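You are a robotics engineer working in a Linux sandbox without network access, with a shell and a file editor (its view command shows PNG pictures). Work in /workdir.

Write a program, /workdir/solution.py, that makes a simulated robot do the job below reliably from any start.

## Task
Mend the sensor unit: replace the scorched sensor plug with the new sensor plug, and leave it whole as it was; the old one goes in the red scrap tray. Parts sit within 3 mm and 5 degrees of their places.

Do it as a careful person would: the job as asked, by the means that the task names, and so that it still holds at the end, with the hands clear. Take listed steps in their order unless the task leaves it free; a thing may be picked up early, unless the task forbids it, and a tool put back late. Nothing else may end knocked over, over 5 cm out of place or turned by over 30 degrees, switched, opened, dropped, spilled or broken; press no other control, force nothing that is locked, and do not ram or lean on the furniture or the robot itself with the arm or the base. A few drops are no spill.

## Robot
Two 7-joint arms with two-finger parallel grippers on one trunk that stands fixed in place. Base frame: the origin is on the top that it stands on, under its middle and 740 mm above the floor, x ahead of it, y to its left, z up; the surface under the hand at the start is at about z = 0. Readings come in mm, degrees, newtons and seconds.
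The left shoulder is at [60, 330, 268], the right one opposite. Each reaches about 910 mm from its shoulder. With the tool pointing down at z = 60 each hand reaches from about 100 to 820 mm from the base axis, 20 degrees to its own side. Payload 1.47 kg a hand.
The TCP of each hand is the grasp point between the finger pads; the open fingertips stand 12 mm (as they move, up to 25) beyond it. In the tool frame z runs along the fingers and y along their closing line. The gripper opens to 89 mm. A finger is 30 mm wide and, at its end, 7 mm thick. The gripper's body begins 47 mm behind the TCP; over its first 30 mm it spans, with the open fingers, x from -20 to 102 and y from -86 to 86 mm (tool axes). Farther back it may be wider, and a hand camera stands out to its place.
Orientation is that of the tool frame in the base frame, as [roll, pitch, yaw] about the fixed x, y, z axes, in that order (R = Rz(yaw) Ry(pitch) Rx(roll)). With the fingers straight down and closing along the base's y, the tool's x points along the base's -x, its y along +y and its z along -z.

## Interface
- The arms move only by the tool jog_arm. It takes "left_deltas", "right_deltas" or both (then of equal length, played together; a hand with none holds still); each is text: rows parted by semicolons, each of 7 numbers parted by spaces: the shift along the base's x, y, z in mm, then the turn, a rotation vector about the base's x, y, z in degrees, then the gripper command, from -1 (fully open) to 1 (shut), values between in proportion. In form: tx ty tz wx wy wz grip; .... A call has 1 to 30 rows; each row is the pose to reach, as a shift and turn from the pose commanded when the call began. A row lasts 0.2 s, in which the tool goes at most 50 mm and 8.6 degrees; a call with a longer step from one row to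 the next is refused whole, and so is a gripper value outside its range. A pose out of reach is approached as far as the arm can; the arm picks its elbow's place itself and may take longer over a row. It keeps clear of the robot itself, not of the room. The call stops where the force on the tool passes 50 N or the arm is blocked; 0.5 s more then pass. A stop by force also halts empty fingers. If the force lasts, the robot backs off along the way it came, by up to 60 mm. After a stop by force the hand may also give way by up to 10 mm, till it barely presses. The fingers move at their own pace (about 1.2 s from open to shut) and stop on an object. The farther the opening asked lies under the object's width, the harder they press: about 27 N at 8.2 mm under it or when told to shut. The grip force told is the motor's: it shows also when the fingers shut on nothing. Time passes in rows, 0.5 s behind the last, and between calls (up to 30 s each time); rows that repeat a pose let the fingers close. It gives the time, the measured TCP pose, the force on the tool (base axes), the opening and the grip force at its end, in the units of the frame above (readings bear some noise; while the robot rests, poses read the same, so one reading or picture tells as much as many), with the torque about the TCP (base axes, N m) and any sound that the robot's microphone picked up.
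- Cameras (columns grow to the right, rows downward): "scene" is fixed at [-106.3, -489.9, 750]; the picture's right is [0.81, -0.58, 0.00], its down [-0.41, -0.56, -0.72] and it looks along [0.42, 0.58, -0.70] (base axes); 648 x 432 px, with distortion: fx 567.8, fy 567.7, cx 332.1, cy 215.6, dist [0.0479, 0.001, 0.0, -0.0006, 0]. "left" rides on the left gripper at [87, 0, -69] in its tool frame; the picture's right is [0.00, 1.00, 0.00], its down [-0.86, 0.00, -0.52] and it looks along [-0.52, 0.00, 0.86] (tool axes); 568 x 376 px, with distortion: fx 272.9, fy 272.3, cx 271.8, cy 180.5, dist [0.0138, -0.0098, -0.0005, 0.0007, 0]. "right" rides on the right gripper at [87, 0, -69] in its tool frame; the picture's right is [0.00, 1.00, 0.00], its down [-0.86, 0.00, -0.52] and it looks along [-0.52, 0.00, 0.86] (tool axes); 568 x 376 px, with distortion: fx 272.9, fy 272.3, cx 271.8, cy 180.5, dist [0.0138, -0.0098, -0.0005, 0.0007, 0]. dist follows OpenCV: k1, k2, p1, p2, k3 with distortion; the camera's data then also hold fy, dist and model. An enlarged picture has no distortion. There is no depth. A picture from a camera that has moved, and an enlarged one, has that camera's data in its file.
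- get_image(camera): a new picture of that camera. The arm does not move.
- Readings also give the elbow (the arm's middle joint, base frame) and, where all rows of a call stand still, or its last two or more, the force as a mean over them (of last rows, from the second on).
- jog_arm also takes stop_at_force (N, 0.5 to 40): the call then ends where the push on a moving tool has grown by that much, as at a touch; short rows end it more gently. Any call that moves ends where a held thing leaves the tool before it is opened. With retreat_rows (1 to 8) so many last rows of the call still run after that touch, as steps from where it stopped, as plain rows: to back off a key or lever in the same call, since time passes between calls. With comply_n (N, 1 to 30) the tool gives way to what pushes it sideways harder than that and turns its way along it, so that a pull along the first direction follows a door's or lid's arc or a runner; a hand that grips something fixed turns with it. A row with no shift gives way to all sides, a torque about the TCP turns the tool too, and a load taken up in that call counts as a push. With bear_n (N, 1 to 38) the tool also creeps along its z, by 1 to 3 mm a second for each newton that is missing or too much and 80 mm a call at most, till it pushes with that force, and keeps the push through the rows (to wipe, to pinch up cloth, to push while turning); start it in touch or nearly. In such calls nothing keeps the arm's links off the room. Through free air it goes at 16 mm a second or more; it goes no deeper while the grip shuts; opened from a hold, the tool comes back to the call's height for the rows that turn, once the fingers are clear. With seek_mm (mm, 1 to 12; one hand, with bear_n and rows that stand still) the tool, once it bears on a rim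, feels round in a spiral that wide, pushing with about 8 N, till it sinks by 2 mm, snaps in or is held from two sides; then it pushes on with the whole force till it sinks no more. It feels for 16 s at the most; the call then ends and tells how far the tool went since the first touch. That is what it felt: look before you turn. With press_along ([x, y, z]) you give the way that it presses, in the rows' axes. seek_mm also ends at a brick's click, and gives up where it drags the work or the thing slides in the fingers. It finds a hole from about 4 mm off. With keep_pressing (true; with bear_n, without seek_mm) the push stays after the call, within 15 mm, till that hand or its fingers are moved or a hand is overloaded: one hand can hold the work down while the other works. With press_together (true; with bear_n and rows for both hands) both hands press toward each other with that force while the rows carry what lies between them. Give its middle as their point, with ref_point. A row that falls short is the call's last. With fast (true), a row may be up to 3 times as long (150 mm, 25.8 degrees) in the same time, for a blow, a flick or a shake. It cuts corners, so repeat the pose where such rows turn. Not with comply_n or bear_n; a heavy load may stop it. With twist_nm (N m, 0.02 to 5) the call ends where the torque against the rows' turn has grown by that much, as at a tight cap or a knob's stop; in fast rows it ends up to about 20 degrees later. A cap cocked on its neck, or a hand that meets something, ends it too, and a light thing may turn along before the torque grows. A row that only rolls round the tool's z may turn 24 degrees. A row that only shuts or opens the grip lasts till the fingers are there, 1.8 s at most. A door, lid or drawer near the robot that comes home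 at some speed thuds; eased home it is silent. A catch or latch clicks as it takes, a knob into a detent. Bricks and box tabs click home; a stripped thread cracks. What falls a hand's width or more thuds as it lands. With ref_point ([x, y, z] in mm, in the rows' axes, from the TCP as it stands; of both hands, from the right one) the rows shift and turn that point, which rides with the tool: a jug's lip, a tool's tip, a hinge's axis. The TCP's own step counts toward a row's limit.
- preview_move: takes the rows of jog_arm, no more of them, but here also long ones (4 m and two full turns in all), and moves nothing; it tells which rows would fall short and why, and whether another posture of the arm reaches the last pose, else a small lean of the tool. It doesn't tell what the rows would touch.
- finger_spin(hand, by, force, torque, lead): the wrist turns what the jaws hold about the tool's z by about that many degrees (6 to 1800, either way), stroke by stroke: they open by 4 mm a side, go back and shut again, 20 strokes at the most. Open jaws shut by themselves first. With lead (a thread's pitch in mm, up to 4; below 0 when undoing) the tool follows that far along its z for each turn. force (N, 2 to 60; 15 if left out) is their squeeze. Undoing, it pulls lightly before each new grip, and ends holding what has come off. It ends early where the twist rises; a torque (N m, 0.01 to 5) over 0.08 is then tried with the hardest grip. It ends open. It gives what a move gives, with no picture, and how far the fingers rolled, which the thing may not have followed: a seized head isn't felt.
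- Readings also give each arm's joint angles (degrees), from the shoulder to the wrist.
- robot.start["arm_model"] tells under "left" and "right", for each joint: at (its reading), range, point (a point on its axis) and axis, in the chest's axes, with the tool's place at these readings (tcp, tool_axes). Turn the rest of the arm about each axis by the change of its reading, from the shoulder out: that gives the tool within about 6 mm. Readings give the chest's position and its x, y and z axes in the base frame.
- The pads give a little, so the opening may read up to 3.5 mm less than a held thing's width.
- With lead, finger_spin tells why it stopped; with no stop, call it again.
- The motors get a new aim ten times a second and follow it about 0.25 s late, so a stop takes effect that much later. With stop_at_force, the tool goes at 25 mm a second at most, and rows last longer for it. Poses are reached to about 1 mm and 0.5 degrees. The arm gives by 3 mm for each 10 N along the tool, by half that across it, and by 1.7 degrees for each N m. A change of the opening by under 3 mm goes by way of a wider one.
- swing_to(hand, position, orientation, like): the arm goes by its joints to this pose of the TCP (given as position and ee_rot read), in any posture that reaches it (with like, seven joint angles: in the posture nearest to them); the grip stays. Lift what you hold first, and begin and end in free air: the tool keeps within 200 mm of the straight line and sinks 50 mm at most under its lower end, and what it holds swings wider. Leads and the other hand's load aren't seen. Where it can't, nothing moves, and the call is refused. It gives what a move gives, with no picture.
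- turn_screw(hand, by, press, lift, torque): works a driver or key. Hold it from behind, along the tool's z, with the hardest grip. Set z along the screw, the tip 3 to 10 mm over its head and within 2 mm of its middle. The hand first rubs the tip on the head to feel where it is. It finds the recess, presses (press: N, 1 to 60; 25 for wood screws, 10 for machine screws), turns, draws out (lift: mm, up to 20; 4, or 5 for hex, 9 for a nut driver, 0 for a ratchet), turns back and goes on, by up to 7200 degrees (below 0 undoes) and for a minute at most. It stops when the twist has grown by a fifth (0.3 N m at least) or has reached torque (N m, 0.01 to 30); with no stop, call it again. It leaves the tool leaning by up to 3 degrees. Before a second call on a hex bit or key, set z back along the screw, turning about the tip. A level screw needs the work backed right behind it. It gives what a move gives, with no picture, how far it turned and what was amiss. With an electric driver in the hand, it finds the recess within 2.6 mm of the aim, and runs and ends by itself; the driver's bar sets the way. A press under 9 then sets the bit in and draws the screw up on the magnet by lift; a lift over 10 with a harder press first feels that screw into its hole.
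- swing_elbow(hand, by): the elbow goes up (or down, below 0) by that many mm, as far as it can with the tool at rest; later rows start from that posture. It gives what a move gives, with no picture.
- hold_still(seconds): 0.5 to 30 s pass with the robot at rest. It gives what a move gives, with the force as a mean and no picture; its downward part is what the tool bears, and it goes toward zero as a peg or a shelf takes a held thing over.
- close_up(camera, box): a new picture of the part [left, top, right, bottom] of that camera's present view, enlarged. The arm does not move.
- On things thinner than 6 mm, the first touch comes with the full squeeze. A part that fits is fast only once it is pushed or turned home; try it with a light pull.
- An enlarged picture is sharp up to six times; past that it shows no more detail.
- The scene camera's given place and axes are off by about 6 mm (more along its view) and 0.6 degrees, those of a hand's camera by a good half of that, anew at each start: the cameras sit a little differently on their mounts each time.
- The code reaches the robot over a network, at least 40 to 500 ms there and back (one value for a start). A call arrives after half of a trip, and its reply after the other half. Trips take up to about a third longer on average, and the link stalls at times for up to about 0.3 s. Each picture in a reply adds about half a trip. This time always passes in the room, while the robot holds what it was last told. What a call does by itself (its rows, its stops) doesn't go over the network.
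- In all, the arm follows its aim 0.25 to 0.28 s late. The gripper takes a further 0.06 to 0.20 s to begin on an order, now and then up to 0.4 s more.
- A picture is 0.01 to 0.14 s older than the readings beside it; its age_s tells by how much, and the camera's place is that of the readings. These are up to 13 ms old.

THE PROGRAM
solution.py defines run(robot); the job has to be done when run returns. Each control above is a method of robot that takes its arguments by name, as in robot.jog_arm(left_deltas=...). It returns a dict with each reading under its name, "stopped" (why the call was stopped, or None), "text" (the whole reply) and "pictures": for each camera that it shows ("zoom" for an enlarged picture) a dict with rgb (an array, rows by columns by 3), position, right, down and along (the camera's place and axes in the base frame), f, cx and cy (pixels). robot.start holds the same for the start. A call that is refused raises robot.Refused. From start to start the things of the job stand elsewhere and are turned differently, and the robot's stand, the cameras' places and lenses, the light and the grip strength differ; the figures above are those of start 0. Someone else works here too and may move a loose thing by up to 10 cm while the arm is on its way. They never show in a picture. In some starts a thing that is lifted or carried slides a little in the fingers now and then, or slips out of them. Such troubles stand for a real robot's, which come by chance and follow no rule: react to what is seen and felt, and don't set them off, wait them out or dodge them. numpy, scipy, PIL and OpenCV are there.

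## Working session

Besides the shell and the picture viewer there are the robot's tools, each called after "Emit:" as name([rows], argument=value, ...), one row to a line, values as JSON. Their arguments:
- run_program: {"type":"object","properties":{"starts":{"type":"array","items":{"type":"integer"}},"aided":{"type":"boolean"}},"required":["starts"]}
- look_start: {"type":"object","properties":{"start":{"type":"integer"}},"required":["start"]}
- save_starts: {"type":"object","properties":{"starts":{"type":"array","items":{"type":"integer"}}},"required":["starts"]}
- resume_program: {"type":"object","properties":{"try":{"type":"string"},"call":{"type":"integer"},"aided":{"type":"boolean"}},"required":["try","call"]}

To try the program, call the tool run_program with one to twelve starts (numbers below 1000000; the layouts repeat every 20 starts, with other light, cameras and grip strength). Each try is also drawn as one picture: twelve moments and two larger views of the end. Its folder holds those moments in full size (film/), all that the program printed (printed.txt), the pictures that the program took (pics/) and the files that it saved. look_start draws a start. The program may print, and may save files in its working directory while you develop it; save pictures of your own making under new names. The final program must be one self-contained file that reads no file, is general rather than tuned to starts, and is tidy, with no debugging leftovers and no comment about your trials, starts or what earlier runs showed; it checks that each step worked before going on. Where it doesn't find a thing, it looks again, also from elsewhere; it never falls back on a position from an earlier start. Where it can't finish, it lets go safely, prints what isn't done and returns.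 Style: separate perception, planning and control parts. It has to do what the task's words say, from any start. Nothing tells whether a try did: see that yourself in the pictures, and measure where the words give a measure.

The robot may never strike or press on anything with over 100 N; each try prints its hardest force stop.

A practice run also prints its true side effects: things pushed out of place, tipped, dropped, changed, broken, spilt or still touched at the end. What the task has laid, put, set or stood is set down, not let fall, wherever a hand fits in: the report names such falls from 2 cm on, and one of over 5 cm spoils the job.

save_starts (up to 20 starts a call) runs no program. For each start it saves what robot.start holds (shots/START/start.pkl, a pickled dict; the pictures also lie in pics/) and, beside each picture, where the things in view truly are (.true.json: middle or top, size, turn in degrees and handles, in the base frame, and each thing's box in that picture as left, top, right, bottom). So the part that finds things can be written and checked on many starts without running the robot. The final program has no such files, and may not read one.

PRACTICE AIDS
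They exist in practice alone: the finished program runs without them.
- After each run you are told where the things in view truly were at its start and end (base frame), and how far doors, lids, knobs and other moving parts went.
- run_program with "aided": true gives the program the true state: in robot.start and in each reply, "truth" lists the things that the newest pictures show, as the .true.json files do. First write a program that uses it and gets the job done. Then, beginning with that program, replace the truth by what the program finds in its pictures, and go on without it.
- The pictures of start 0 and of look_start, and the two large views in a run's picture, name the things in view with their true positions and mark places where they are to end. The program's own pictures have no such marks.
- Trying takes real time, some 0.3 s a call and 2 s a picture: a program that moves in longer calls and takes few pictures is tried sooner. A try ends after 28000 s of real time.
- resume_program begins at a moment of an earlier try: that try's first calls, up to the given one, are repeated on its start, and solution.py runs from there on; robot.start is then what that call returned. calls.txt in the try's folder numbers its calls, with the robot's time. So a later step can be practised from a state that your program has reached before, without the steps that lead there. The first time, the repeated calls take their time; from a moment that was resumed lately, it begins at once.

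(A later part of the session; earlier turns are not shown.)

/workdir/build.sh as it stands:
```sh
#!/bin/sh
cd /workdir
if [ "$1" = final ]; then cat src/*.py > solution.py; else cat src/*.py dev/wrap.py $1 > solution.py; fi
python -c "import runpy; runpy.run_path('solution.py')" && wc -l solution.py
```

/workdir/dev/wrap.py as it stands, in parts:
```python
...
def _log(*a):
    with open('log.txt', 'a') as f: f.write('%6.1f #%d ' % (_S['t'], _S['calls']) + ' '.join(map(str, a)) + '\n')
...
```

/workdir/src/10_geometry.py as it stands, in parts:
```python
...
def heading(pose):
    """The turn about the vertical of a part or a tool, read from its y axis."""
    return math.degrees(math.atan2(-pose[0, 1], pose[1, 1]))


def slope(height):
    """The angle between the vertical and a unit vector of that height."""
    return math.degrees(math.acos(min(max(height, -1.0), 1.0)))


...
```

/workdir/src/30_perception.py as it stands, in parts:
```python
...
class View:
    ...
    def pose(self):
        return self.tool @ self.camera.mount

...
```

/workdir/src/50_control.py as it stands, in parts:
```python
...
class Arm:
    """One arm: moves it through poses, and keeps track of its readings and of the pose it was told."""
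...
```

```bash
cd /workdir && ./build.sh final && python dev/unused.py; grep -n -i "truth\|pickle\|open(\"\|open('\|start [0-9]\|trial\|debug" solution.py; md5sum solution.py; cp solution.py dev/final_candidate_1.py
```

```text
1759 solution.py
def run
[]
498:def match(part, views, poses, spread, stages=4, trials=480):
510:        tried = np.repeat(poses, trials // len(poses), axis=0)
659:    return match(part, [view], poses, np.array([part.grain, part.grain, 0, 0, 0, 10]), trials=240)
708:    level, _ = match(part, views, [levelled(part, free)], np.array(steps + [0, 0, 5]), trials=160)
748:        pose, _ = match(COVER, [view], [guess], np.array([5, 5, 3, 0, 0, 4]), trials=120)
84b2b1c06c25924371ad677e7a54b601  solution.py
```

Emit:
run_program(starts=[200,201,202,203,204,205,206,207,208,209])

```text
start 200: the program ran to its end; ended at 473 s after 256 calls; force stops 0; side effects: none; picture: runs/041_start200/film.png
truly, at the start (base frame, mm): new sensor plug middle [350.0, 173.0, 19.0], turned -55.0 degrees; unit cover middle [205.0, -40.0, 58.0], turned -90.0 degrees; red scrap tray top [215.0, -240.0, 3.0], turned -90.0 degrees; sensor unit leaflet middle [450.0, -81.0, 133.0], turned -96.0 degrees; red scrap tray middle [215.0, -240.0, 15.0], turned -90.0 degrees; sensor board middle [267.0, -423.0, 17.0], turned -91.0 degrees; sensor board middle [183.0, -423.0, 17.0], turned -88.0 degrees; sensor board middle [267.0, -497.0, 17.0], turned -87.0 degrees; board rest middle [225.0, -460.0, 6.0], turned -90.0 degrees
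truly, at the end (base frame, mm): unit cover middle [205.0, -40.0, 58.0], turned -90.0 degrees; scorched sensor plug middle [215.0, -233.0, 23.0], turned -96.0 degrees; red scrap tray top [215.0, -240.0, 3.0], turned -90.0 degrees; sensor unit leaflet middle [450.0, -81.0, 133.0], turned -96.0 degrees; red scrap tray middle [215.0, -240.0, 15.0], turned -90.0 degrees; sensor board middle [267.0, -497.0, 17.0], turned -87.0 degrees; sensor board middle [183.0, -497.0, 17.0], turned -93.0 degrees; board carrier middle [200.0, -720.0, 31.0], turned -90.0 degrees; clamp bar middle [320.0, -720.0, 17.0], turned -90.0 degrees; bar rest middle [320.0, -720.0, 6.0], turned -90.0 degrees; board rest middle [225.0, -460.0, 6.0], turned -90.0 degrees; carrier leaflet middle [504.0, -720.0, 133.0], turned -90.0 degrees; sensor board middle [267.0, -423.0, 17.0], turned -91.0 degrees; sensor board middle [183.0, -423.0, 17.0], turned -88.0 degrees
Done: take the cover off.
Done: put the scorched plug in the scrap tray.
Trying again: the part slipped in the fingers.
Done: fit the new plug.
Done: put the cover back.

start 201: the program ran to its end; ended at 346 s after 230 calls; force stops 0; side effects: none; picture: runs/041_start201/film.png
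truly, at the start (base frame, mm): unit cover middle [305.0, 10.0, 58.0], turned -90.0 degrees; red scrap tray top [315.0, -190.0, 3.0], turned -90.0 degrees; sensor board middle [367.0, -373.0, 17.0], turned -91.0 degrees; red scrap tray middle [315.0, -190.0, 15.0], turned -90.0 degrees; sensor unit leaflet middle [535.0, -90.0, 133.0], turned -91.0 degrees; sensor board middle [283.0, -373.0, 17.0], turned -88.0 degrees; board rest middle [325.0, -410.0, 6.0], turned -90.0 degrees; sensor board middle [367.0, -447.0, 17.0], turned -87.0 degrees; sensor board middle [283.0, -447.0, 17.0], turned -93.0 degrees
truly, at the end (base frame, mm): new sensor plug middle [304.0, 10.0, 59.0], turned -90.0 degrees; unit cover middle [305.0, 10.0, 58.0], turned -90.0 degrees; scorched sensor plug middle [315.0, -194.0, 23.0], turned -101.0 degrees; red scrap tray top [315.0, -190.0, 3.0], turned -90.0 degrees; sensor unit leaflet middle [535.0, -90.0, 133.0], turned -91.0 degrees; red scrap tray middle [315.0, -190.0, 15.0], turned -90.0 degrees; board carrier middle [300.0, -670.0, 31.0], turned -90.0 degrees; sensor board middle [283.0, -447.0, 17.0], turned -93.0 degrees; clamp bar middle [420.0, -670.0, 17.0], turned -90.0 degrees; sensor board middle [367.0, -447.0, 17.0], turned -87.0 degrees; bar rest middle [420.0, -670.0, 6.0], turned -90.0 degrees; board rest middle [325.0, -410.0, 6.0], turned -90.0 degrees; sensor board middle [283.0, -373.0, 17.0], turned -88.0 degrees; sensor board middle [367.0, -373.0, 17.0], turned -91.0 degrees
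Done: take the cover off.
Done: put the scorched plug in the scrap tray.
Done: fit the new plug.
Trying again: the cover is no longer where it was.
Trying again: the part slipped in the fingers.
Done: put the cover back.

start 202: the program ran to its end; ended at 329 s after 173 calls; force stops 0; side effects: none; picture: runs/041_start202/film.png
truly, at the start (base frame, mm): new sensor plug middle [326.0, 189.0, 19.0], turned 38.0 degrees; unit cover middle [255.0, 10.0, 58.0], turned -90.0 degrees; red scrap tray top [265.0, -190.0, 3.0], turned -90.0 degrees; sensor unit leaflet middle [516.0, 17.0, 133.0], turned -88.0 degrees; red scrap tray middle [265.0, -190.0, 15.0], turned -90.0 degrees; sensor board middle [317.0, -373.0, 17.0], turned -91.0 degrees; sensor board middle [233.0, -373.0, 17.0], turned -88.0 degrees; board rest middle [275.0, -410.0, 6.0], turned -90.0 degrees; sensor board middle [317.0, -447.0, 17.0], turned -87.0 degrees; sensor board middle [233.0, -447.0, 17.0], turned -93.0 degrees
truly, at the end (base frame, mm): unit cover middle [255.0, 10.0, 58.0], turned -90.0 degrees; scorched sensor plug middle [263.0, -191.0, 23.0], turned -99.0 degrees; red scrap tray top [265.0, -190.0, 3.0], turned -90.0 degrees; sensor unit leaflet middle [516.0, 17.0, 133.0], turned -88.0 degrees; red scrap tray middle [265.0, -190.0, 15.0], turned -90.0 degrees; board carrier middle [250.0, -670.0, 31.0], turned -90.0 degrees; clamp bar middle [370.0, -670.0, 17.0], turned -90.0 degrees; sensor board middle [233.0, -447.0, 17.0], turned -93.0 degrees; bar rest middle [370.0, -670.0, 6.0], turned -90.0 degrees; sensor board middle [317.0, -447.0, 17.0], turned -87.0 degrees; board rest middle [275.0, -410.0, 6.0], turned -90.0 degrees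; carrier leaflet middle [554.0, -670.0, 133.0], turned -90.0 degrees; sensor board middle [233.0, -373.0, 17.0], turned -88.0 degrees; sensor board middle [317.0, -373.0, 17.0], turned -91.0 degrees
Trying again: the part slipped in the fingers.
Done: take the cover off.
Done: put the scorched plug in the scrap tray.
Done: fit the new plug.
Done: put the cover back.

start 203: the program ran to its end; ended at 307 s after 175 calls; force stops 0; side effects: none; picture: runs/041_start203/film.png
truly, at the start (base frame, mm): new sensor plug middle [214.0, 171.0, 19.0], turned -73.0 degrees; unit cover middle [205.0, -40.0, 58.0], turned -90.0 degrees; red scrap tray top [215.0, -240.0, 3.0], turned -90.0 degrees; sensor unit leaflet middle [436.0, -56.0, 133.0], turned -91.0 degrees; red scrap tray middle [215.0, -240.0, 15.0], turned -90.0 degrees; sensor board middle [267.0, -423.0, 17.0], turned -91.0 degrees; sensor board middle [267.0, -497.0, 17.0], turned -87.0 degrees; board rest middle [225.0, -460.0, 6.0], turned -90.0 degrees
truly, at the end (base frame, mm): new sensor plug middle [204.0, -40.0, 59.0], turned -90.0 degrees; unit cover middle [205.0, -40.0, 58.0], turned -90.0 degrees; scorched sensor plug middle [214.0, -243.0, 23.0], turned -96.0 degrees; red scrap tray top [215.0, -240.0, 3.0], turned -90.0 degrees; sensor unit leaflet middle [436.0, -56.0, 133.0], turned -91.0 degrees; red scrap tray middle [215.0, -240.0, 15.0], turned -90.0 degrees; sensor board middle [267.0, -497.0, 17.0], turned -87.0 degrees; sensor board middle [183.0, -497.0, 17.0], turned -93.0 degrees; clamp bar middle [320.0, -720.0, 17.0], turned -90.0 degrees; board carrier middle [200.0, -720.0, 31.0], turned -90.0 degrees; bar rest middle [320.0, -720.0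, 6.0], turned -90.0 degrees; board rest middle [225.0, -460.0, 6.0], turned -90.0 degrees; carrier leaflet middle [504.0, -720.0, 133.0], turned -90.0 degrees; sensor board middle [267.0, -423.0, 17.0], turned -91.0 degrees; sensor board middle [183.0, -423.0, 17.0], turned -88.0 degrees
Done: take the cover off.
Done: put the scorched plug in the scrap tray.
Done: fit the new plug.
Done: put the cover back.

start 204: the program ran to its end; ended at 478 s after 294 calls; force stops 0; side effects: none; picture: runs/041_start204/film.png
truly, at the start (base frame, mm): new sensor plug middle [220.0, 33.0, 19.0], turned 156.0 degrees; unit cover middle [305.0, 60.0, 58.0], turned -90.0 degrees; red scrap tray top [315.0, -140.0, 3.0], turned -90.0 degrees; sensor unit leaflet middle [557.0, 183.0, 133.0], turned -83.0 degrees; red scrap tray middle [315.0, -140.0, 15.0], turned -90.0 degrees; sensor board middle [367.0, -323.0, 17.0], turned -91.0 degrees; sensor board middle [283.0, -323.0, 17.0], turned -88.0 degrees; board rest middle [325.0, -360.0, 6.0], turned -90.0 degrees; sensor board middle [367.0, -397.0, 17.0], turned -87.0 degrees; sensor board middle [283.0, -397.0, 17.0], turned -93.0 degrees
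truly, at the end (base frame, mm): new sensor plug middle [304.0, 60.0, 59.0], turned -91.0 degrees; unit cover middle [305.0, 60.0, 58.0], turned -90.0 degrees; scorched sensor plug middle [320.0, -127.0, 16.0], turned 65.0 degrees; red scrap tray top [315.0, -142.0, 3.0], turned -90.0 degrees; sensor unit leaflet middle [557.0, 183.0, 133.0], turned -83.0 degrees; red scrap tray middle [315.0, -142.0, 15.0], turned -90.0 degrees; board carrier middle [300.0, -620.0, 31.0], turned -90.0 degrees; clamp bar middle [420.0, -620.0, 17.0], turned -90.0 degrees; bar rest middle [420.0, -620.0, 6.0], turned -90.0 degrees; sensor board middle [283.0, -397.0, 17.0], turned -93.0 degrees; sensor board middle [367.0, -397.0, 17.0], turned -87.0 degrees
Done: take the cover off.
Trying again: the part slipped in the fingers.
Done: put the scorched plug in the scrap tray.
Trying again: the part slipped in the fingers.
Done: fit the new plug.
Done: put the cover back.

start 205: the program ran to its end; ended at 269 s after 176 calls; force stops 0; side effects: none; picture: runs/041_start205/film.png
truly, at the start (base frame, mm): new sensor plug middle [300.0, 125.0, 19.0], turned -125.0 degrees; unit cover middle [205.0, 10.0, 58.0], turned -90.0 degrees; red scrap tray top [215.0, -190.0, 3.0], turned -90.0 degrees; sensor unit leaflet middle [493.0, 48.0, 133.0], turned -98.0 degrees; red scrap tray middle [215.0, -190.0, 15.0], turned -90.0 degrees; sensor board middle [267.0, -373.0, 17.0], turned -91.0 degrees; sensor board middle [183.0, -373.0, 17.0], turned -88.0 degrees
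truly, at the end (base frame, mm): new sensor plug middle [204.0, 10.0, 59.0], turned -90.0 degrees; unit cover middle [205.0, 10.0, 58.0], turned -90.0 degrees; scorched sensor plug middle [207.0, -196.0, 23.0], turned -100.0 degrees; red scrap tray top [215.0, -190.0, 3.0], turned -90.0 degrees; sensor unit leaflet middle [493.0, 48.0, 133.0], turned -98.0 degrees; red scrap tray middle [215.0, -190.0, 15.0], turned -90.0 degrees; board carrier middle [200.0, -670.0, 31.0], turned -90.0 degrees; clamp bar middle [320.0, -670.0, 17.0], turned -90.0 degrees; bar rest middle [320.0, -670.0, 6.0], turned -90.0 degrees; carrier leaflet middle [504.0, -670.0, 133.0], turned -90.0 degrees; sensor board middle [267.0, -447.0, 17.0], turned -87.0 degrees; sensor board middle [183.0, -447.0, 17.0], turned -93.0 degrees; board rest middle [225.0, -410.0, 6.0], turned -90.0 degrees; sensor board middle [267.0, -373.0, 17.0], turned -91.0 degrees; sensor board middle [183.0, -373.0, 17.0], turned -88.0 degrees
Done: take the cover off.
Done: put the scorched plug in the scrap tray.
Done: fit the new plug.
Done: put the cover back.

start 206: the program ran to its end; ended at 484 s after 279 calls; force stops 0; side effects: none; picture: runs/041_start206/film.png
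truly, at the start (base frame, mm): new sensor plug middle [412.0, 32.0, 19.0], turned -119.0 degrees; unit cover middle [255.0, -40.0, 58.0], turned -90.0 degrees; red scrap tray top [265.0, -240.0, 3.0], turned -90.0 degrees; sensor unit leaflet middle [546.0, 51.0, 133.0], turned -89.0 degrees; sensor board middle [317.0, -423.0, 17.0], turned -91.0 degrees; sensor board middle [317.0, -497.0, 17.0], turned -87.0 degrees; board rest middle [275.0, -460.0, 6.0], turned -90.0 degrees; sensor board middle [233.0, -423.0, 17.0], turned -88.0 degrees; red scrap tray middle [265.0, -240.0, 15.0], turned -90.0 degrees; sensor board middle [233.0, -497.0, 17.0], turned -93.0 degrees; carrier leaflet middle [554.0, -720.0, 133.0], turned -90.0 degrees
truly, at the end (base frame, mm): new sensor plug middle [254.0, -40.0, 59.0], turned -90.0 degrees; unit cover middle [255.0, -40.0, 58.0], turned -90.0 degrees; scorched sensor plug middle [266.0, -244.0, 23.0], turned -96.0 degrees; red scrap tray top [265.0, -240.0, 3.0], turned -90.0 degrees; sensor unit leaflet middle [546.0, 51.0, 133.0], turned -89.0 degrees; red scrap tray middle [265.0, -240.0, 15.0], turned -90.0 degrees; sensor board middle [233.0, -497.0, 17.0], turned -93.0 degrees; board carrier middle [250.0, -720.0, 31.0], turned -90.0 degrees; sensor board middle [317.0, -497.0, 17.0], turned -87.0 degrees; clamp bar middle [370.0, -720.0, 17.0], turned -90.0 degrees; board rest middle [275.0, -460.0, 6.0], turned -90.0 degrees; sensor board middle [233.0, -423.0, 17.0], turned -88.0 degrees; sensor board middle [317.0, -423.0, 17.0], turned -91.0 degrees; bar rest middle [370.0, -720.0, 6.0], turned -90.0 degrees; carrier leaflet middle [554.0, -720.0, 133.0], turned -90.0 degrees
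Trying again: the part slipped in the fingers.
Done: take the cover off.
Done: put the scorched plug in the scrap tray.
Trying again: the part slipped in the fingers.
Done: fit the new plug.
Trying again: the cover is no longer where it was.
Done: put the cover back.

start 207: the program ran to its end; ended at 323 s after 178 calls; force stops 0; side effects: none; picture: runs/041_start207/film.png
truly, at the start (base frame, mm): new sensor plug middle [251.0, 166.0, 19.0], turned -115.0 degrees; unit cover middle [205.0, 10.0, 58.0], turned -90.0 degrees; red scrap tray top [215.0, -190.0, 3.0], turned -90.0 degrees; sensor unit leaflet middle [437.0, 144.0, 133.0], turned -76.0 degrees; red scrap tray middle [215.0, -190.0, 15.0], turned -90.0 degrees; sensor board middle [267.0, -373.0, 17.0], turned -91.0 degrees; sensor board middle [183.0, -373.0, 17.0], turned -88.0 degrees; board rest middle [225.0, -410.0, 6.0], turned -90.0 degrees; sensor board middle [267.0, -447.0, 17.0], turned -87.0 degrees
truly, at the end (base frame, mm): new sensor plug middle [204.0, 10.0, 59.0], turned -90.0 degrees; unit cover middle [205.0, 10.0, 58.0], turned -90.0 degrees; scorched sensor plug middle [212.0, -200.0, 23.0], turned -96.0 degrees; red scrap tray top [215.0, -190.0, 3.0], turned -90.0 degrees; sensor unit leaflet middle [437.0, 144.0, 133.0], turned -76.0 degrees; red scrap tray middle [215.0, -190.0, 15.0], turned -90.0 degrees; board carrier middle [200.0, -670.0, 31.0], turned -90.0 degrees; clamp bar middle [320.0, -670.0, 17.0], turned -90.0 degrees; bar rest middle [320.0, -670.0, 6.0], turned -90.0 degrees; carrier leaflet middle [504.0, -670.0, 133.0], turned -90.0 degrees; sensor board middle [267.0, -447.0, 17.0], turned -87.0 degrees; sensor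 board middle [183.0, -447.0, 17.0], turned -93.0 degrees; board rest middle [225.0, -410.0, 6.0], turned -90.0 degrees; sensor board middle [267.0, -373.0, 17.0], turned -91.0 degrees; sensor board middle [183.0, -373.0, 17.0], turned -88.0 degrees
Done: take the cover off.
Done: put the scorched plug in the scrap tray.
Done: fit the new plug.
Done: put the cover back.

start 208: the program ran to its end; ended at 440 s after 279 calls; force stops 0; side effects: none; picture: runs/041_start208/film.png
truly, at the start (base frame, mm): new sensor plug middle [190.0, 126.0, 19.0], turned -136.0 degrees; unit cover middle [255.0, 10.0, 58.0], turned -90.0 degrees; red scrap tray top [265.0, -190.0, 3.0], turned -90.0 degrees; sensor unit leaflet middle [544.0, -103.0, 133.0], turned -98.0 degrees; red scrap tray middle [265.0, -190.0, 15.0], turned -90.0 degrees; sensor board middle [317.0, -373.0, 17.0], turned -91.0 degrees; sensor board middle [233.0, -373.0, 17.0], turned -88.0 degrees; board rest middle [275.0, -410.0, 6.0], turned -90.0 degrees; sensor board middle [317.0, -447.0, 17.0], turned -87.0 degrees; sensor board middle [233.0, -447.0, 17.0], turned -93.0 degrees
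truly, at the end (base frame, mm): unit cover middle [255.0, 10.0, 58.0], turned -90.0 degrees; scorched sensor plug middle [266.0, -188.0, 23.0], turned -100.0 degrees; red scrap tray top [265.0, -190.0, 3.0], turned -90.0 degrees; red scrap tray middle [265.0, -190.0, 15.0], turned -90.0 degrees; sensor unit leaflet middle [544.0, -103.0, 133.0], turned -98.0 degrees; board carrier middle [250.0, -670.0, 31.0], turned -90.0 degrees; clamp bar middle [370.0, -670.0, 17.0], turned -90.0 degrees; sensor board middle [233.0, -447.0, 17.0], turned -93.0 degrees; sensor board middle [317.0, -447.0, 17.0], turned -87.0 degrees; bar rest middle [370.0, -670.0, 6.0], turned -90.0 degrees; board rest middle [275.0, -410.0, 6.0], turned -90.0 degrees; carrier leaflet middle [554.0, -670.0, 133.0], turned -90.0 degrees; sensor board middle [233.0, -373.0, 17.0], turned -88.0 degrees; sensor board middle [317.0, -373.0, 17.0], turned -91.0 degrees
Done: take the cover off.
Done: put the scorched plug in the scrap tray.
Trying again: the part slipped in the fingers.
Trying again: the part slipped in the fingers.
Done: fit the new plug.
Done: put the cover back.

start 209: the program ran to its end; ended at 365 s after 202 calls; force stops 0; side effects: none; picture: runs/041_start209/film.png
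truly, at the start (base frame, mm): new sensor plug middle [101.0, 17.0, 19.0], turned -43.0 degrees; unit cover middle [255.0, 10.0, 58.0], turned -90.0 degrees; red scrap tray top [372.0, 11.0, 3.0], turned 21.0 degrees; sensor unit leaflet middle [563.0, 73.0, 133.0], turned -92.0 degrees; red scrap tray middle [372.0, 11.0, 15.0], turned 21.0 degrees; sensor board middle [317.0, -373.0, 17.0], turned -91.0 degrees; sensor board middle [233.0, -373.0, 17.0], turned -88.0 degrees
truly, at the end (base frame, mm): unit cover middle [255.0, 10.0, 58.0], turned -90.0 degrees; scorched sensor plug middle [369.0, 10.0, 23.0], turned -76.0 degrees; red scrap tray top [372.0, 11.0, 3.0], turned 21.0 degrees; red scrap tray middle [372.0, 11.0, 15.0], turned 21.0 degrees; sensor unit leaflet middle [563.0, 73.0, 133.0], turned -92.0 degrees; board carrier middle [250.0, -670.0, 31.0], turned -90.0 degrees; clamp bar middle [370.0, -670.0, 17.0], turned -90.0 degrees; sensor board middle [233.0, -447.0, 17.0], turned -93.0 degrees; bar rest middle [370.0, -670.0, 6.0], turned -90.0 degrees; sensor board middle [317.0, -447.0, 17.0], turned -87.0 degrees; board rest middle [275.0, -410.0, 6.0], turned -90.0 degrees; carrier leaflet middle [554.0, -670.0, 133.0], turned -90.0 degrees; sensor board middle [233.0, -373.0, 17.0], turned -88.0 degrees; sensor board middle [317.0, -373.0, 17.0], turned -91.0 degrees
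Done: take the cover off.
Done: put the scorched plug in the scrap tray.
Done: fit the new plug.
Done: put the cover back.
```

```bash
cd /workdir && for d in runs/041_*; do echo "== $d done $(grep -c 'Done:' $d/printed.txt)"; grep -v "Done:" $d/printed.txt | cut -c1-130; done
```

```text
== runs/041_start200 done 4
Trying again: the part slipped in the fingers.
== runs/041_start201 done 4
Trying again: the cover is no longer where it was.
Trying again: the part slipped in the fingers.
== runs/041_start202 done 4
Trying again: the part slipped in the fingers.
== runs/041_start203 done 4
== runs/041_start204 done 4
Trying again: the part slipped in the fingers.
Trying again: the part slipped in the fingers.
== runs/041_start205 done 4
== runs/041_start206 done 4
Trying again: the part slipped in the fingers.
Trying again: the part slipped in the fingers.
Trying again: the cover is no longer where it was.
== runs/041_start207 done 4
== runs/041_start208 done 4
Trying again: the part slipped in the fingers.
Trying again: the part slipped in the fingers.
== runs/041_start209 done 4
```

View /workdir/runs/041_start204/film.png

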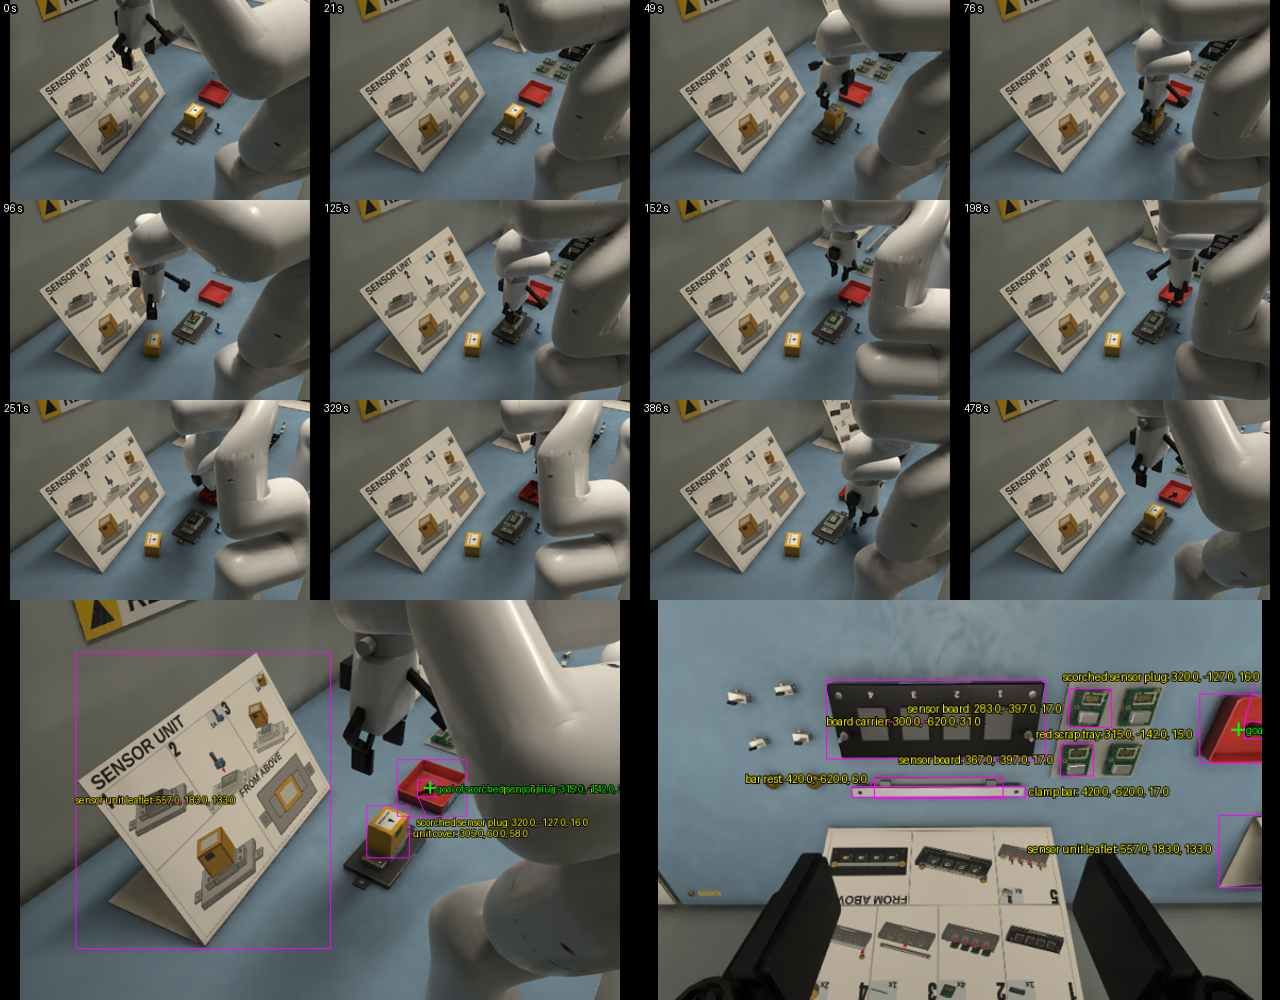

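```bash
cd /workdir && cat > dev/e14.py <<'EOF'

# ---- log every loaded jog
_jog0 = Arm._jog
def _jg(self, poses, **options):
    held, a = self.held_width, self.aim
    try: _jog0(self, poses, **options)
    finally:
        if held: _log('CARRY', np.round(a[:3, 3]), '->', np.round(poses[-1][:3, 3]), 'rows', len(poses), 'now', np.round(self.pose[:3, 3]), 'hd %.0f tilt %.0f' % (heading(self.pose), slope(-self.pose[2, 2])), 'w', self.opening, list(options))
Arm._jog = _jg
EOF
./build.sh dev/e14.py
```

```text
1851 solution.py
```

Emit:
run_program(starts=[204,206,208,202], aided=true)

```text
start 204: the program ran to its end; ended at 548 s after 380 calls; force stops 0; side effects: none; picture: runs/042_start204/film.png
truly, at the start (base frame, mm): new sensor plug middle [220.0, 33.0, 19.0], turned 156.0 degrees; unit cover middle [305.0, 60.0, 58.0], turned -90.0 degrees; red scrap tray top [315.0, -140.0, 3.0], turned -90.0 degrees; sensor unit leaflet middle [557.0, 183.0, 133.0], turned -83.0 degrees; red scrap tray middle [315.0, -140.0, 15.0], turned -90.0 degrees; sensor board middle [367.0, -323.0, 17.0], turned -91.0 degrees; sensor board middle [283.0, -323.0, 17.0], turned -88.0 degrees; board rest middle [325.0, -360.0, 6.0], turned -90.0 degrees; sensor board middle [367.0, -397.0, 17.0], turned -87.0 degrees; sensor board middle [283.0, -397.0, 17.0], turned -93.0 degrees
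truly, at the end (base frame, mm): new sensor plug middle [304.0, 60.0, 59.0], turned -90.0 degrees; unit cover middle [305.0, 60.0, 58.0], turned -90.0 degrees; scorched sensor plug middle [314.0, -141.0, 23.0], turned -102.0 degrees; red scrap tray top [315.0, -140.0, 3.0], turned -90.0 degrees; sensor unit leaflet middle [557.0, 183.0, 133.0], turned -83.0 degrees; red scrap tray middle [315.0, -140.0, 15.0], turned -90.0 degrees; board carrier middle [300.0, -620.0, 31.0], turned -90.0 degrees; clamp bar middle [420.0, -620.0, 17.0], turned -90.0 degrees; bar rest middle [420.0, -620.0, 6.0], turned -90.0 degrees; sensor board middle [283.0, -397.0, 17.0], turned -93.0 degrees; sensor board middle [367.0, -397.0, 17.0], turned -87.0 degrees

start 206: the program ran to its end; ended at 303 s after 177 calls; force stops 0; side effects: none; picture: runs/042_start206/film.png
truly, at the start (base frame, mm): new sensor plug middle [412.0, 32.0, 19.0], turned -119.0 degrees; unit cover middle [255.0, -40.0, 58.0], turned -90.0 degrees; red scrap tray top [265.0, -240.0, 3.0], turned -90.0 degrees; sensor unit leaflet middle [546.0, 51.0, 133.0], turned -89.0 degrees; sensor board middle [317.0, -423.0, 17.0], turned -91.0 degrees; sensor board middle [317.0, -497.0, 17.0], turned -87.0 degrees; board rest middle [275.0, -460.0, 6.0], turned -90.0 degrees; sensor board middle [233.0, -423.0, 17.0], turned -88.0 degrees; red scrap tray middle [265.0, -240.0, 15.0], turned -90.0 degrees; sensor board middle [233.0, -497.0, 17.0], turned -93.0 degrees; carrier leaflet middle [554.0, -720.0, 133.0], turned -90.0 degrees
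truly, at the end (base frame, mm): unit cover middle [255.0, -40.0, 58.0], turned -90.0 degrees; scorched sensor plug middle [265.0, -246.0, 23.0], turned -96.0 degrees; red scrap tray top [265.0, -240.0, 3.0], turned -90.0 degrees; sensor unit leaflet middle [546.0, 51.0, 133.0], turned -89.0 degrees; red scrap tray middle [265.0, -240.0, 15.0], turned -90.0 degrees; sensor board middle [233.0, -497.0, 17.0], turned -93.0 degrees; board carrier middle [250.0, -720.0, 31.0], turned -90.0 degrees; sensor board middle [317.0, -497.0, 17.0], turned -87.0 degrees; clamp bar middle [370.0, -720.0, 17.0], turned -90.0 degrees; board rest middle [275.0, -460.0, 6.0], turned -90.0 degrees; sensor board middle [233.0, -423.0, 17.0], turned -88.0 degrees; sensor board middle [317.0, -423.0, 17.0], turned -91.0 degrees; bar rest middle [370.0, -720.0, 6.0], turned -90.0 degrees; carrier leaflet middle [554.0, -720.0, 133.0], turned -90.0 degrees

start 208: the program ran to its end; ended at 275 s after 180 calls; force stops 0; side effects: none; picture: runs/042_start208/film.png
truly, at the start (base frame, mm): new sensor plug middle [190.0, 126.0, 19.0], turned -136.0 degrees; unit cover middle [255.0, 10.0, 58.0], turned -90.0 degrees; red scrap tray top [265.0, -190.0, 3.0], turned -90.0 degrees; sensor unit leaflet middle [544.0, -103.0, 133.0], turned -98.0 degrees; red scrap tray middle [265.0, -190.0, 15.0], turned -90.0 degrees; sensor board middle [317.0, -373.0, 17.0], turned -91.0 degrees; sensor board middle [233.0, -373.0, 17.0], turned -88.0 degrees; board rest middle [275.0, -410.0, 6.0], turned -90.0 degrees; sensor board middle [317.0, -447.0, 17.0], turned -87.0 degrees; sensor board middle [233.0, -447.0, 17.0], turned -93.0 degrees
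truly, at the end (base frame, mm): unit cover middle [255.0, 10.0, 58.0], turned -90.0 degrees; scorched sensor plug middle [267.0, -188.0, 23.0], turned -100.0 degrees; red scrap tray top [265.0, -190.0, 3.0], turned -90.0 degrees; red scrap tray middle [265.0, -190.0, 15.0], turned -90.0 degrees; sensor unit leaflet middle [544.0, -103.0, 133.0], turned -98.0 degrees; board carrier middle [250.0, -670.0, 31.0], turned -90.0 degrees; clamp bar middle [370.0, -670.0, 17.0], turned -90.0 degrees; sensor board middle [233.0, -447.0, 17.0], turned -93.0 degrees; sensor board middle [317.0, -447.0, 17.0], turned -87.0 degrees; bar rest middle [370.0, -670.0, 6.0], turned -90.0 degrees; board rest middle [275.0, -410.0, 6.0], turned -90.0 degrees; carrier leaflet middle [554.0, -670.0, 133.0], turned -90.0 degrees; sensor board middle [233.0, -373.0, 17.0], turned -88.0 degrees; sensor board middle [317.0, -373.0, 17.0], turned -91.0 degrees

start 202: the program ran to its end; ended at 327 s after 175 calls; force stops 0; side effects: none; picture: runs/042_start202/film.png
truly, at the start (base frame, mm): new sensor plug middle [326.0, 189.0, 19.0], turned 38.0 degrees; unit cover middle [255.0, 10.0, 58.0], turned -90.0 degrees; red scrap tray top [265.0, -190.0, 3.0], turned -90.0 degrees; sensor unit leaflet middle [516.0, 17.0, 133.0], turned -88.0 degrees; red scrap tray middle [265.0, -190.0, 15.0], turned -90.0 degrees; sensor board middle [317.0, -373.0, 17.0], turned -91.0 degrees; sensor board middle [233.0, -373.0, 17.0], turned -88.0 degrees; board rest middle [275.0, -410.0, 6.0], turned -90.0 degrees; sensor board middle [317.0, -447.0, 17.0], turned -87.0 degrees; sensor board middle [233.0, -447.0, 17.0], turned -93.0 degrees
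truly, at the end (base frame, mm): unit cover middle [255.0, 10.0, 58.0], turned -90.0 degrees; scorched sensor plug middle [264.0, -192.0, 23.0], turned -100.0 degrees; red scrap tray top [265.0, -190.0, 3.0], turned -90.0 degrees; sensor unit leaflet middle [516.0, 17.0, 133.0], turned -88.0 degrees; red scrap tray middle [265.0, -190.0, 15.0], turned -90.0 degrees; board carrier middle [250.0, -670.0, 31.0], turned -90.0 degrees; clamp bar middle [370.0, -670.0, 17.0], turned -90.0 degrees; sensor board middle [233.0, -447.0, 17.0], turned -93.0 degrees; bar rest middle [370.0, -670.0, 6.0], turned -90.0 degrees; sensor board middle [317.0, -447.0, 17.0], turned -87.0 degrees; board rest middle [275.0, -410.0, 6.0], turned -90.0 degrees; carrier leaflet middle [554.0, -670.0, 133.0], turned -90.0 degrees; sensor board middle [233.0, -373.0, 17.0], turned -88.0 degrees; sensor board middle [317.0, -373.0, 17.0], turned -91.0 degrees
```

```bash
cd /workdir && for d in runs/042_*; do echo "== $d done $(grep -c 'Done:' $d/log.txt)"; grep -v "preview\|standing\|still" $d/log.txt | grep -B4 -A1 "Trying again: the part" | cut -c1-185; done
```

```text
== runs/042_start202 done 4
== runs/042_start204 done 4
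  79.1 #53    jog_arm {'stop_at_force': 25.0} [306.5, 61.6, 90.5] w 60.0 F [-0.2, 0.0, 0.1] ['heard: pop']
  79.1 #53 CARRY [305.  60.  79.] -> [305.  60.  91.] rows 6 now [306.  62.  90.] hd 0 tilt 0 w 60.0 ['stop_at_force']
  83.7 #55    jog_arm {} [302.1, 241.1, 115.5] w 0.0 F [-0.5, -0.5, -0.3] ['heard: thud', 'stopped in row 17 (left hand): the held thing left the tool; the commanded pose is now the']
  83.7 #55 CARRY [305.  60.  91.] -> [301. 240.  75.] rows 19 now [302. 241. 116.] hd 27 tilt 0 w 0.0 []
  83.7 #55 >> Trying again: the part slipped in the fingers.
 100.4 #74 locate cover [301.4 196.9  25.6] hd 20.9 lean 0.0 | err [ 0.4 -0.1 -0.4] yaw -0 tilt 0 [0.98, 0.94] m1.85  5
--
 265.5 #188 shut 60 60.3 [299.7 239.8  47.2] hd 33 tilt 0
 267.3 #189 CARRY [300. 240.  47.] -> [300. 240.  59.] rows 6 now [300. 240.  59.] hd 33 tilt 0 w 60.3 ['stop_at_force']
 270.4 #191    jog_arm {} [304.5, 128.7, 144.3] w 0.0 F [-0.4, 0.5, 0.4] ['heard: thud', 'stopped in row 12 (left hand): the held thing left the tool; the commanded pose is now the']
 270.4 #191 CARRY [300. 240.  59.] -> [305.  60. 144.] rows 16 now [304. 129. 144.] hd 13 tilt 0 w 0.0 []
 270.4 #191 >> Trying again: the part slipped in the fingers.
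 286.4 #210 locate cover [300.9 211.8  25.8] hd 28.6 lean 0.0 | err [-0.1 -0.2 -0.2] yaw -0 tilt 0 [0.97, 0.93] m1.80  20
 300.7 #217 shut 60 59.6 [299.8 211.5  47. ] hd 29 tilt 0
 302.5 #218 CARRY [301. 212.  47.] -> [301. 212.  59.] rows 6 now [301. 212.  60.] hd 29 tilt 0 w 59.6 ['stop_at_force']
 305.8 #220    jog_arm {} [302.1, 93.3, 143.8] w 0.0 F [-0.1, 0.3, 0.0] ['stopped in row 13 (left hand): the held thing left the tool; the commanded pose is now the']
 305.8 #220 CARRY [301. 212.  59.] -> [304.  60. 144.] rows 15 now [302.  93. 144.] hd 6 tilt 0 w 0.0 []
 305.8 #220 >> Trying again: the part slipped in the fingers.
 327.2 #244 locate cover [235.2 249.9  25.9] hd -120.0 lean 180.0 | err [ 0.2 -0.1 -0.1] yaw 0 tilt 180 [0.99, 0.93] m1.76  22
 347.9 #252 shut 60.0 59.9 [228.4 239.   51.8] hd 60 tilt 15
 349.7 #253 CARRY [229. 240.  54.] -> [229. 240.  66.] rows 6 now [230. 239.  66.] hd 60 tilt 15 w 59.9 ['stop_at_force']
 352.8 #255    jog_arm {} [263.5, 248.8, 86.4] w 0.0 F [0.6, 0.6, 1.1] ['stopped in row 10 (left hand): the held thing left the tool; the commanded pose is now the']
 352.8 #255 CARRY [229. 240.  66.] -> [304. 262.  74.] rows 19 now [264. 249.  86.] hd 69 tilt 21 w 0.0 []
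 352.8 #255 >> Trying again: the part slipped in the fingers.
 370.2 #274 locate cover [241.9 239.5  25.5] hd -114.8 lean 180.0 | err [-0.1  0.5 -0.5] yaw 0 tilt 180 [0.98, 0.97] m1.75  24
 388.9 #281 shut 60.0 60.1 [247.4 250.7  54.3] hd -115 tilt 15
 390.7 #282 CARRY [247. 250.  53.] -> [247. 250.  65.] rows 6 now [248. 250.  67.] hd -115 tilt 15 w 60.1 ['stop_at_force']
 394.1 #284    jog_arm {} [260.4, 254.2, 86.8] w 0.0 F [0.3, 0.5, -1.1] ['stopped in row 11 (left hand): the held thing left the tool; the commanded pose is now the']
 394.1 #284 CARRY [247. 250.  65.] -> [295. 262.  86.] rows 29 now [260. 254.  87.] hd -154 tilt 12 w 0.0 []
 394.1 #284 >> Trying again: the part slipped in the fingers.
 404.2 #295 locate cover [243.5 242.6  26.2] hd -128.1 lean 180.0 | err [ 0.5 -0.4  0.2] yaw -0 tilt 180 [1.0, 0.91] m1.75  26
== runs/042_start206 done 4
== runs/042_start208 done 4
  81.5 #52 shut 60 60.2 [254.9   9.4  79.3] hd 0 tilt 0
  83.4 #53 CARRY [255.  10.  79.] -> [255.  10.  91.] rows 6 now [254.   9.  91.] hd 0 tilt 0 w 60.2 ['stop_at_force']
  88.1 #55    jog_arm {} [379.0, 100.7, 88.4] w 0.0 F [0.6, -0.1, 0.3] ['heard: thud', 'stopped in row 16 (left hand): the held thing left the tool; the commanded pose is now the']
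  88.1 #55 CARRY [255.  10.  91.] -> [380. 100.  76.] rows 17 now [379. 101.  88.] hd 23 tilt 0 w 0.0 []
  88.1 #55 >> Trying again: the part slipped in the fingers.
 107.1 #74 locate cover [366.1  89.2  25.8] hd 20.5 lean 0.0 | err [ 0.1  0.2 -0.2] yaw 1 tilt 0 [0.99, 0.93] m1.73  5
```

```bash
cd /workdir && ./build.sh final && md5sum solution.py dev/final_candidate_1.py
```

```text
1759 solution.py
84b2b1c06c25924371ad677e7a54b601  solution.py
84b2b1c06c25924371ad677e7a54b601  dev/final_candidate_1.py
```

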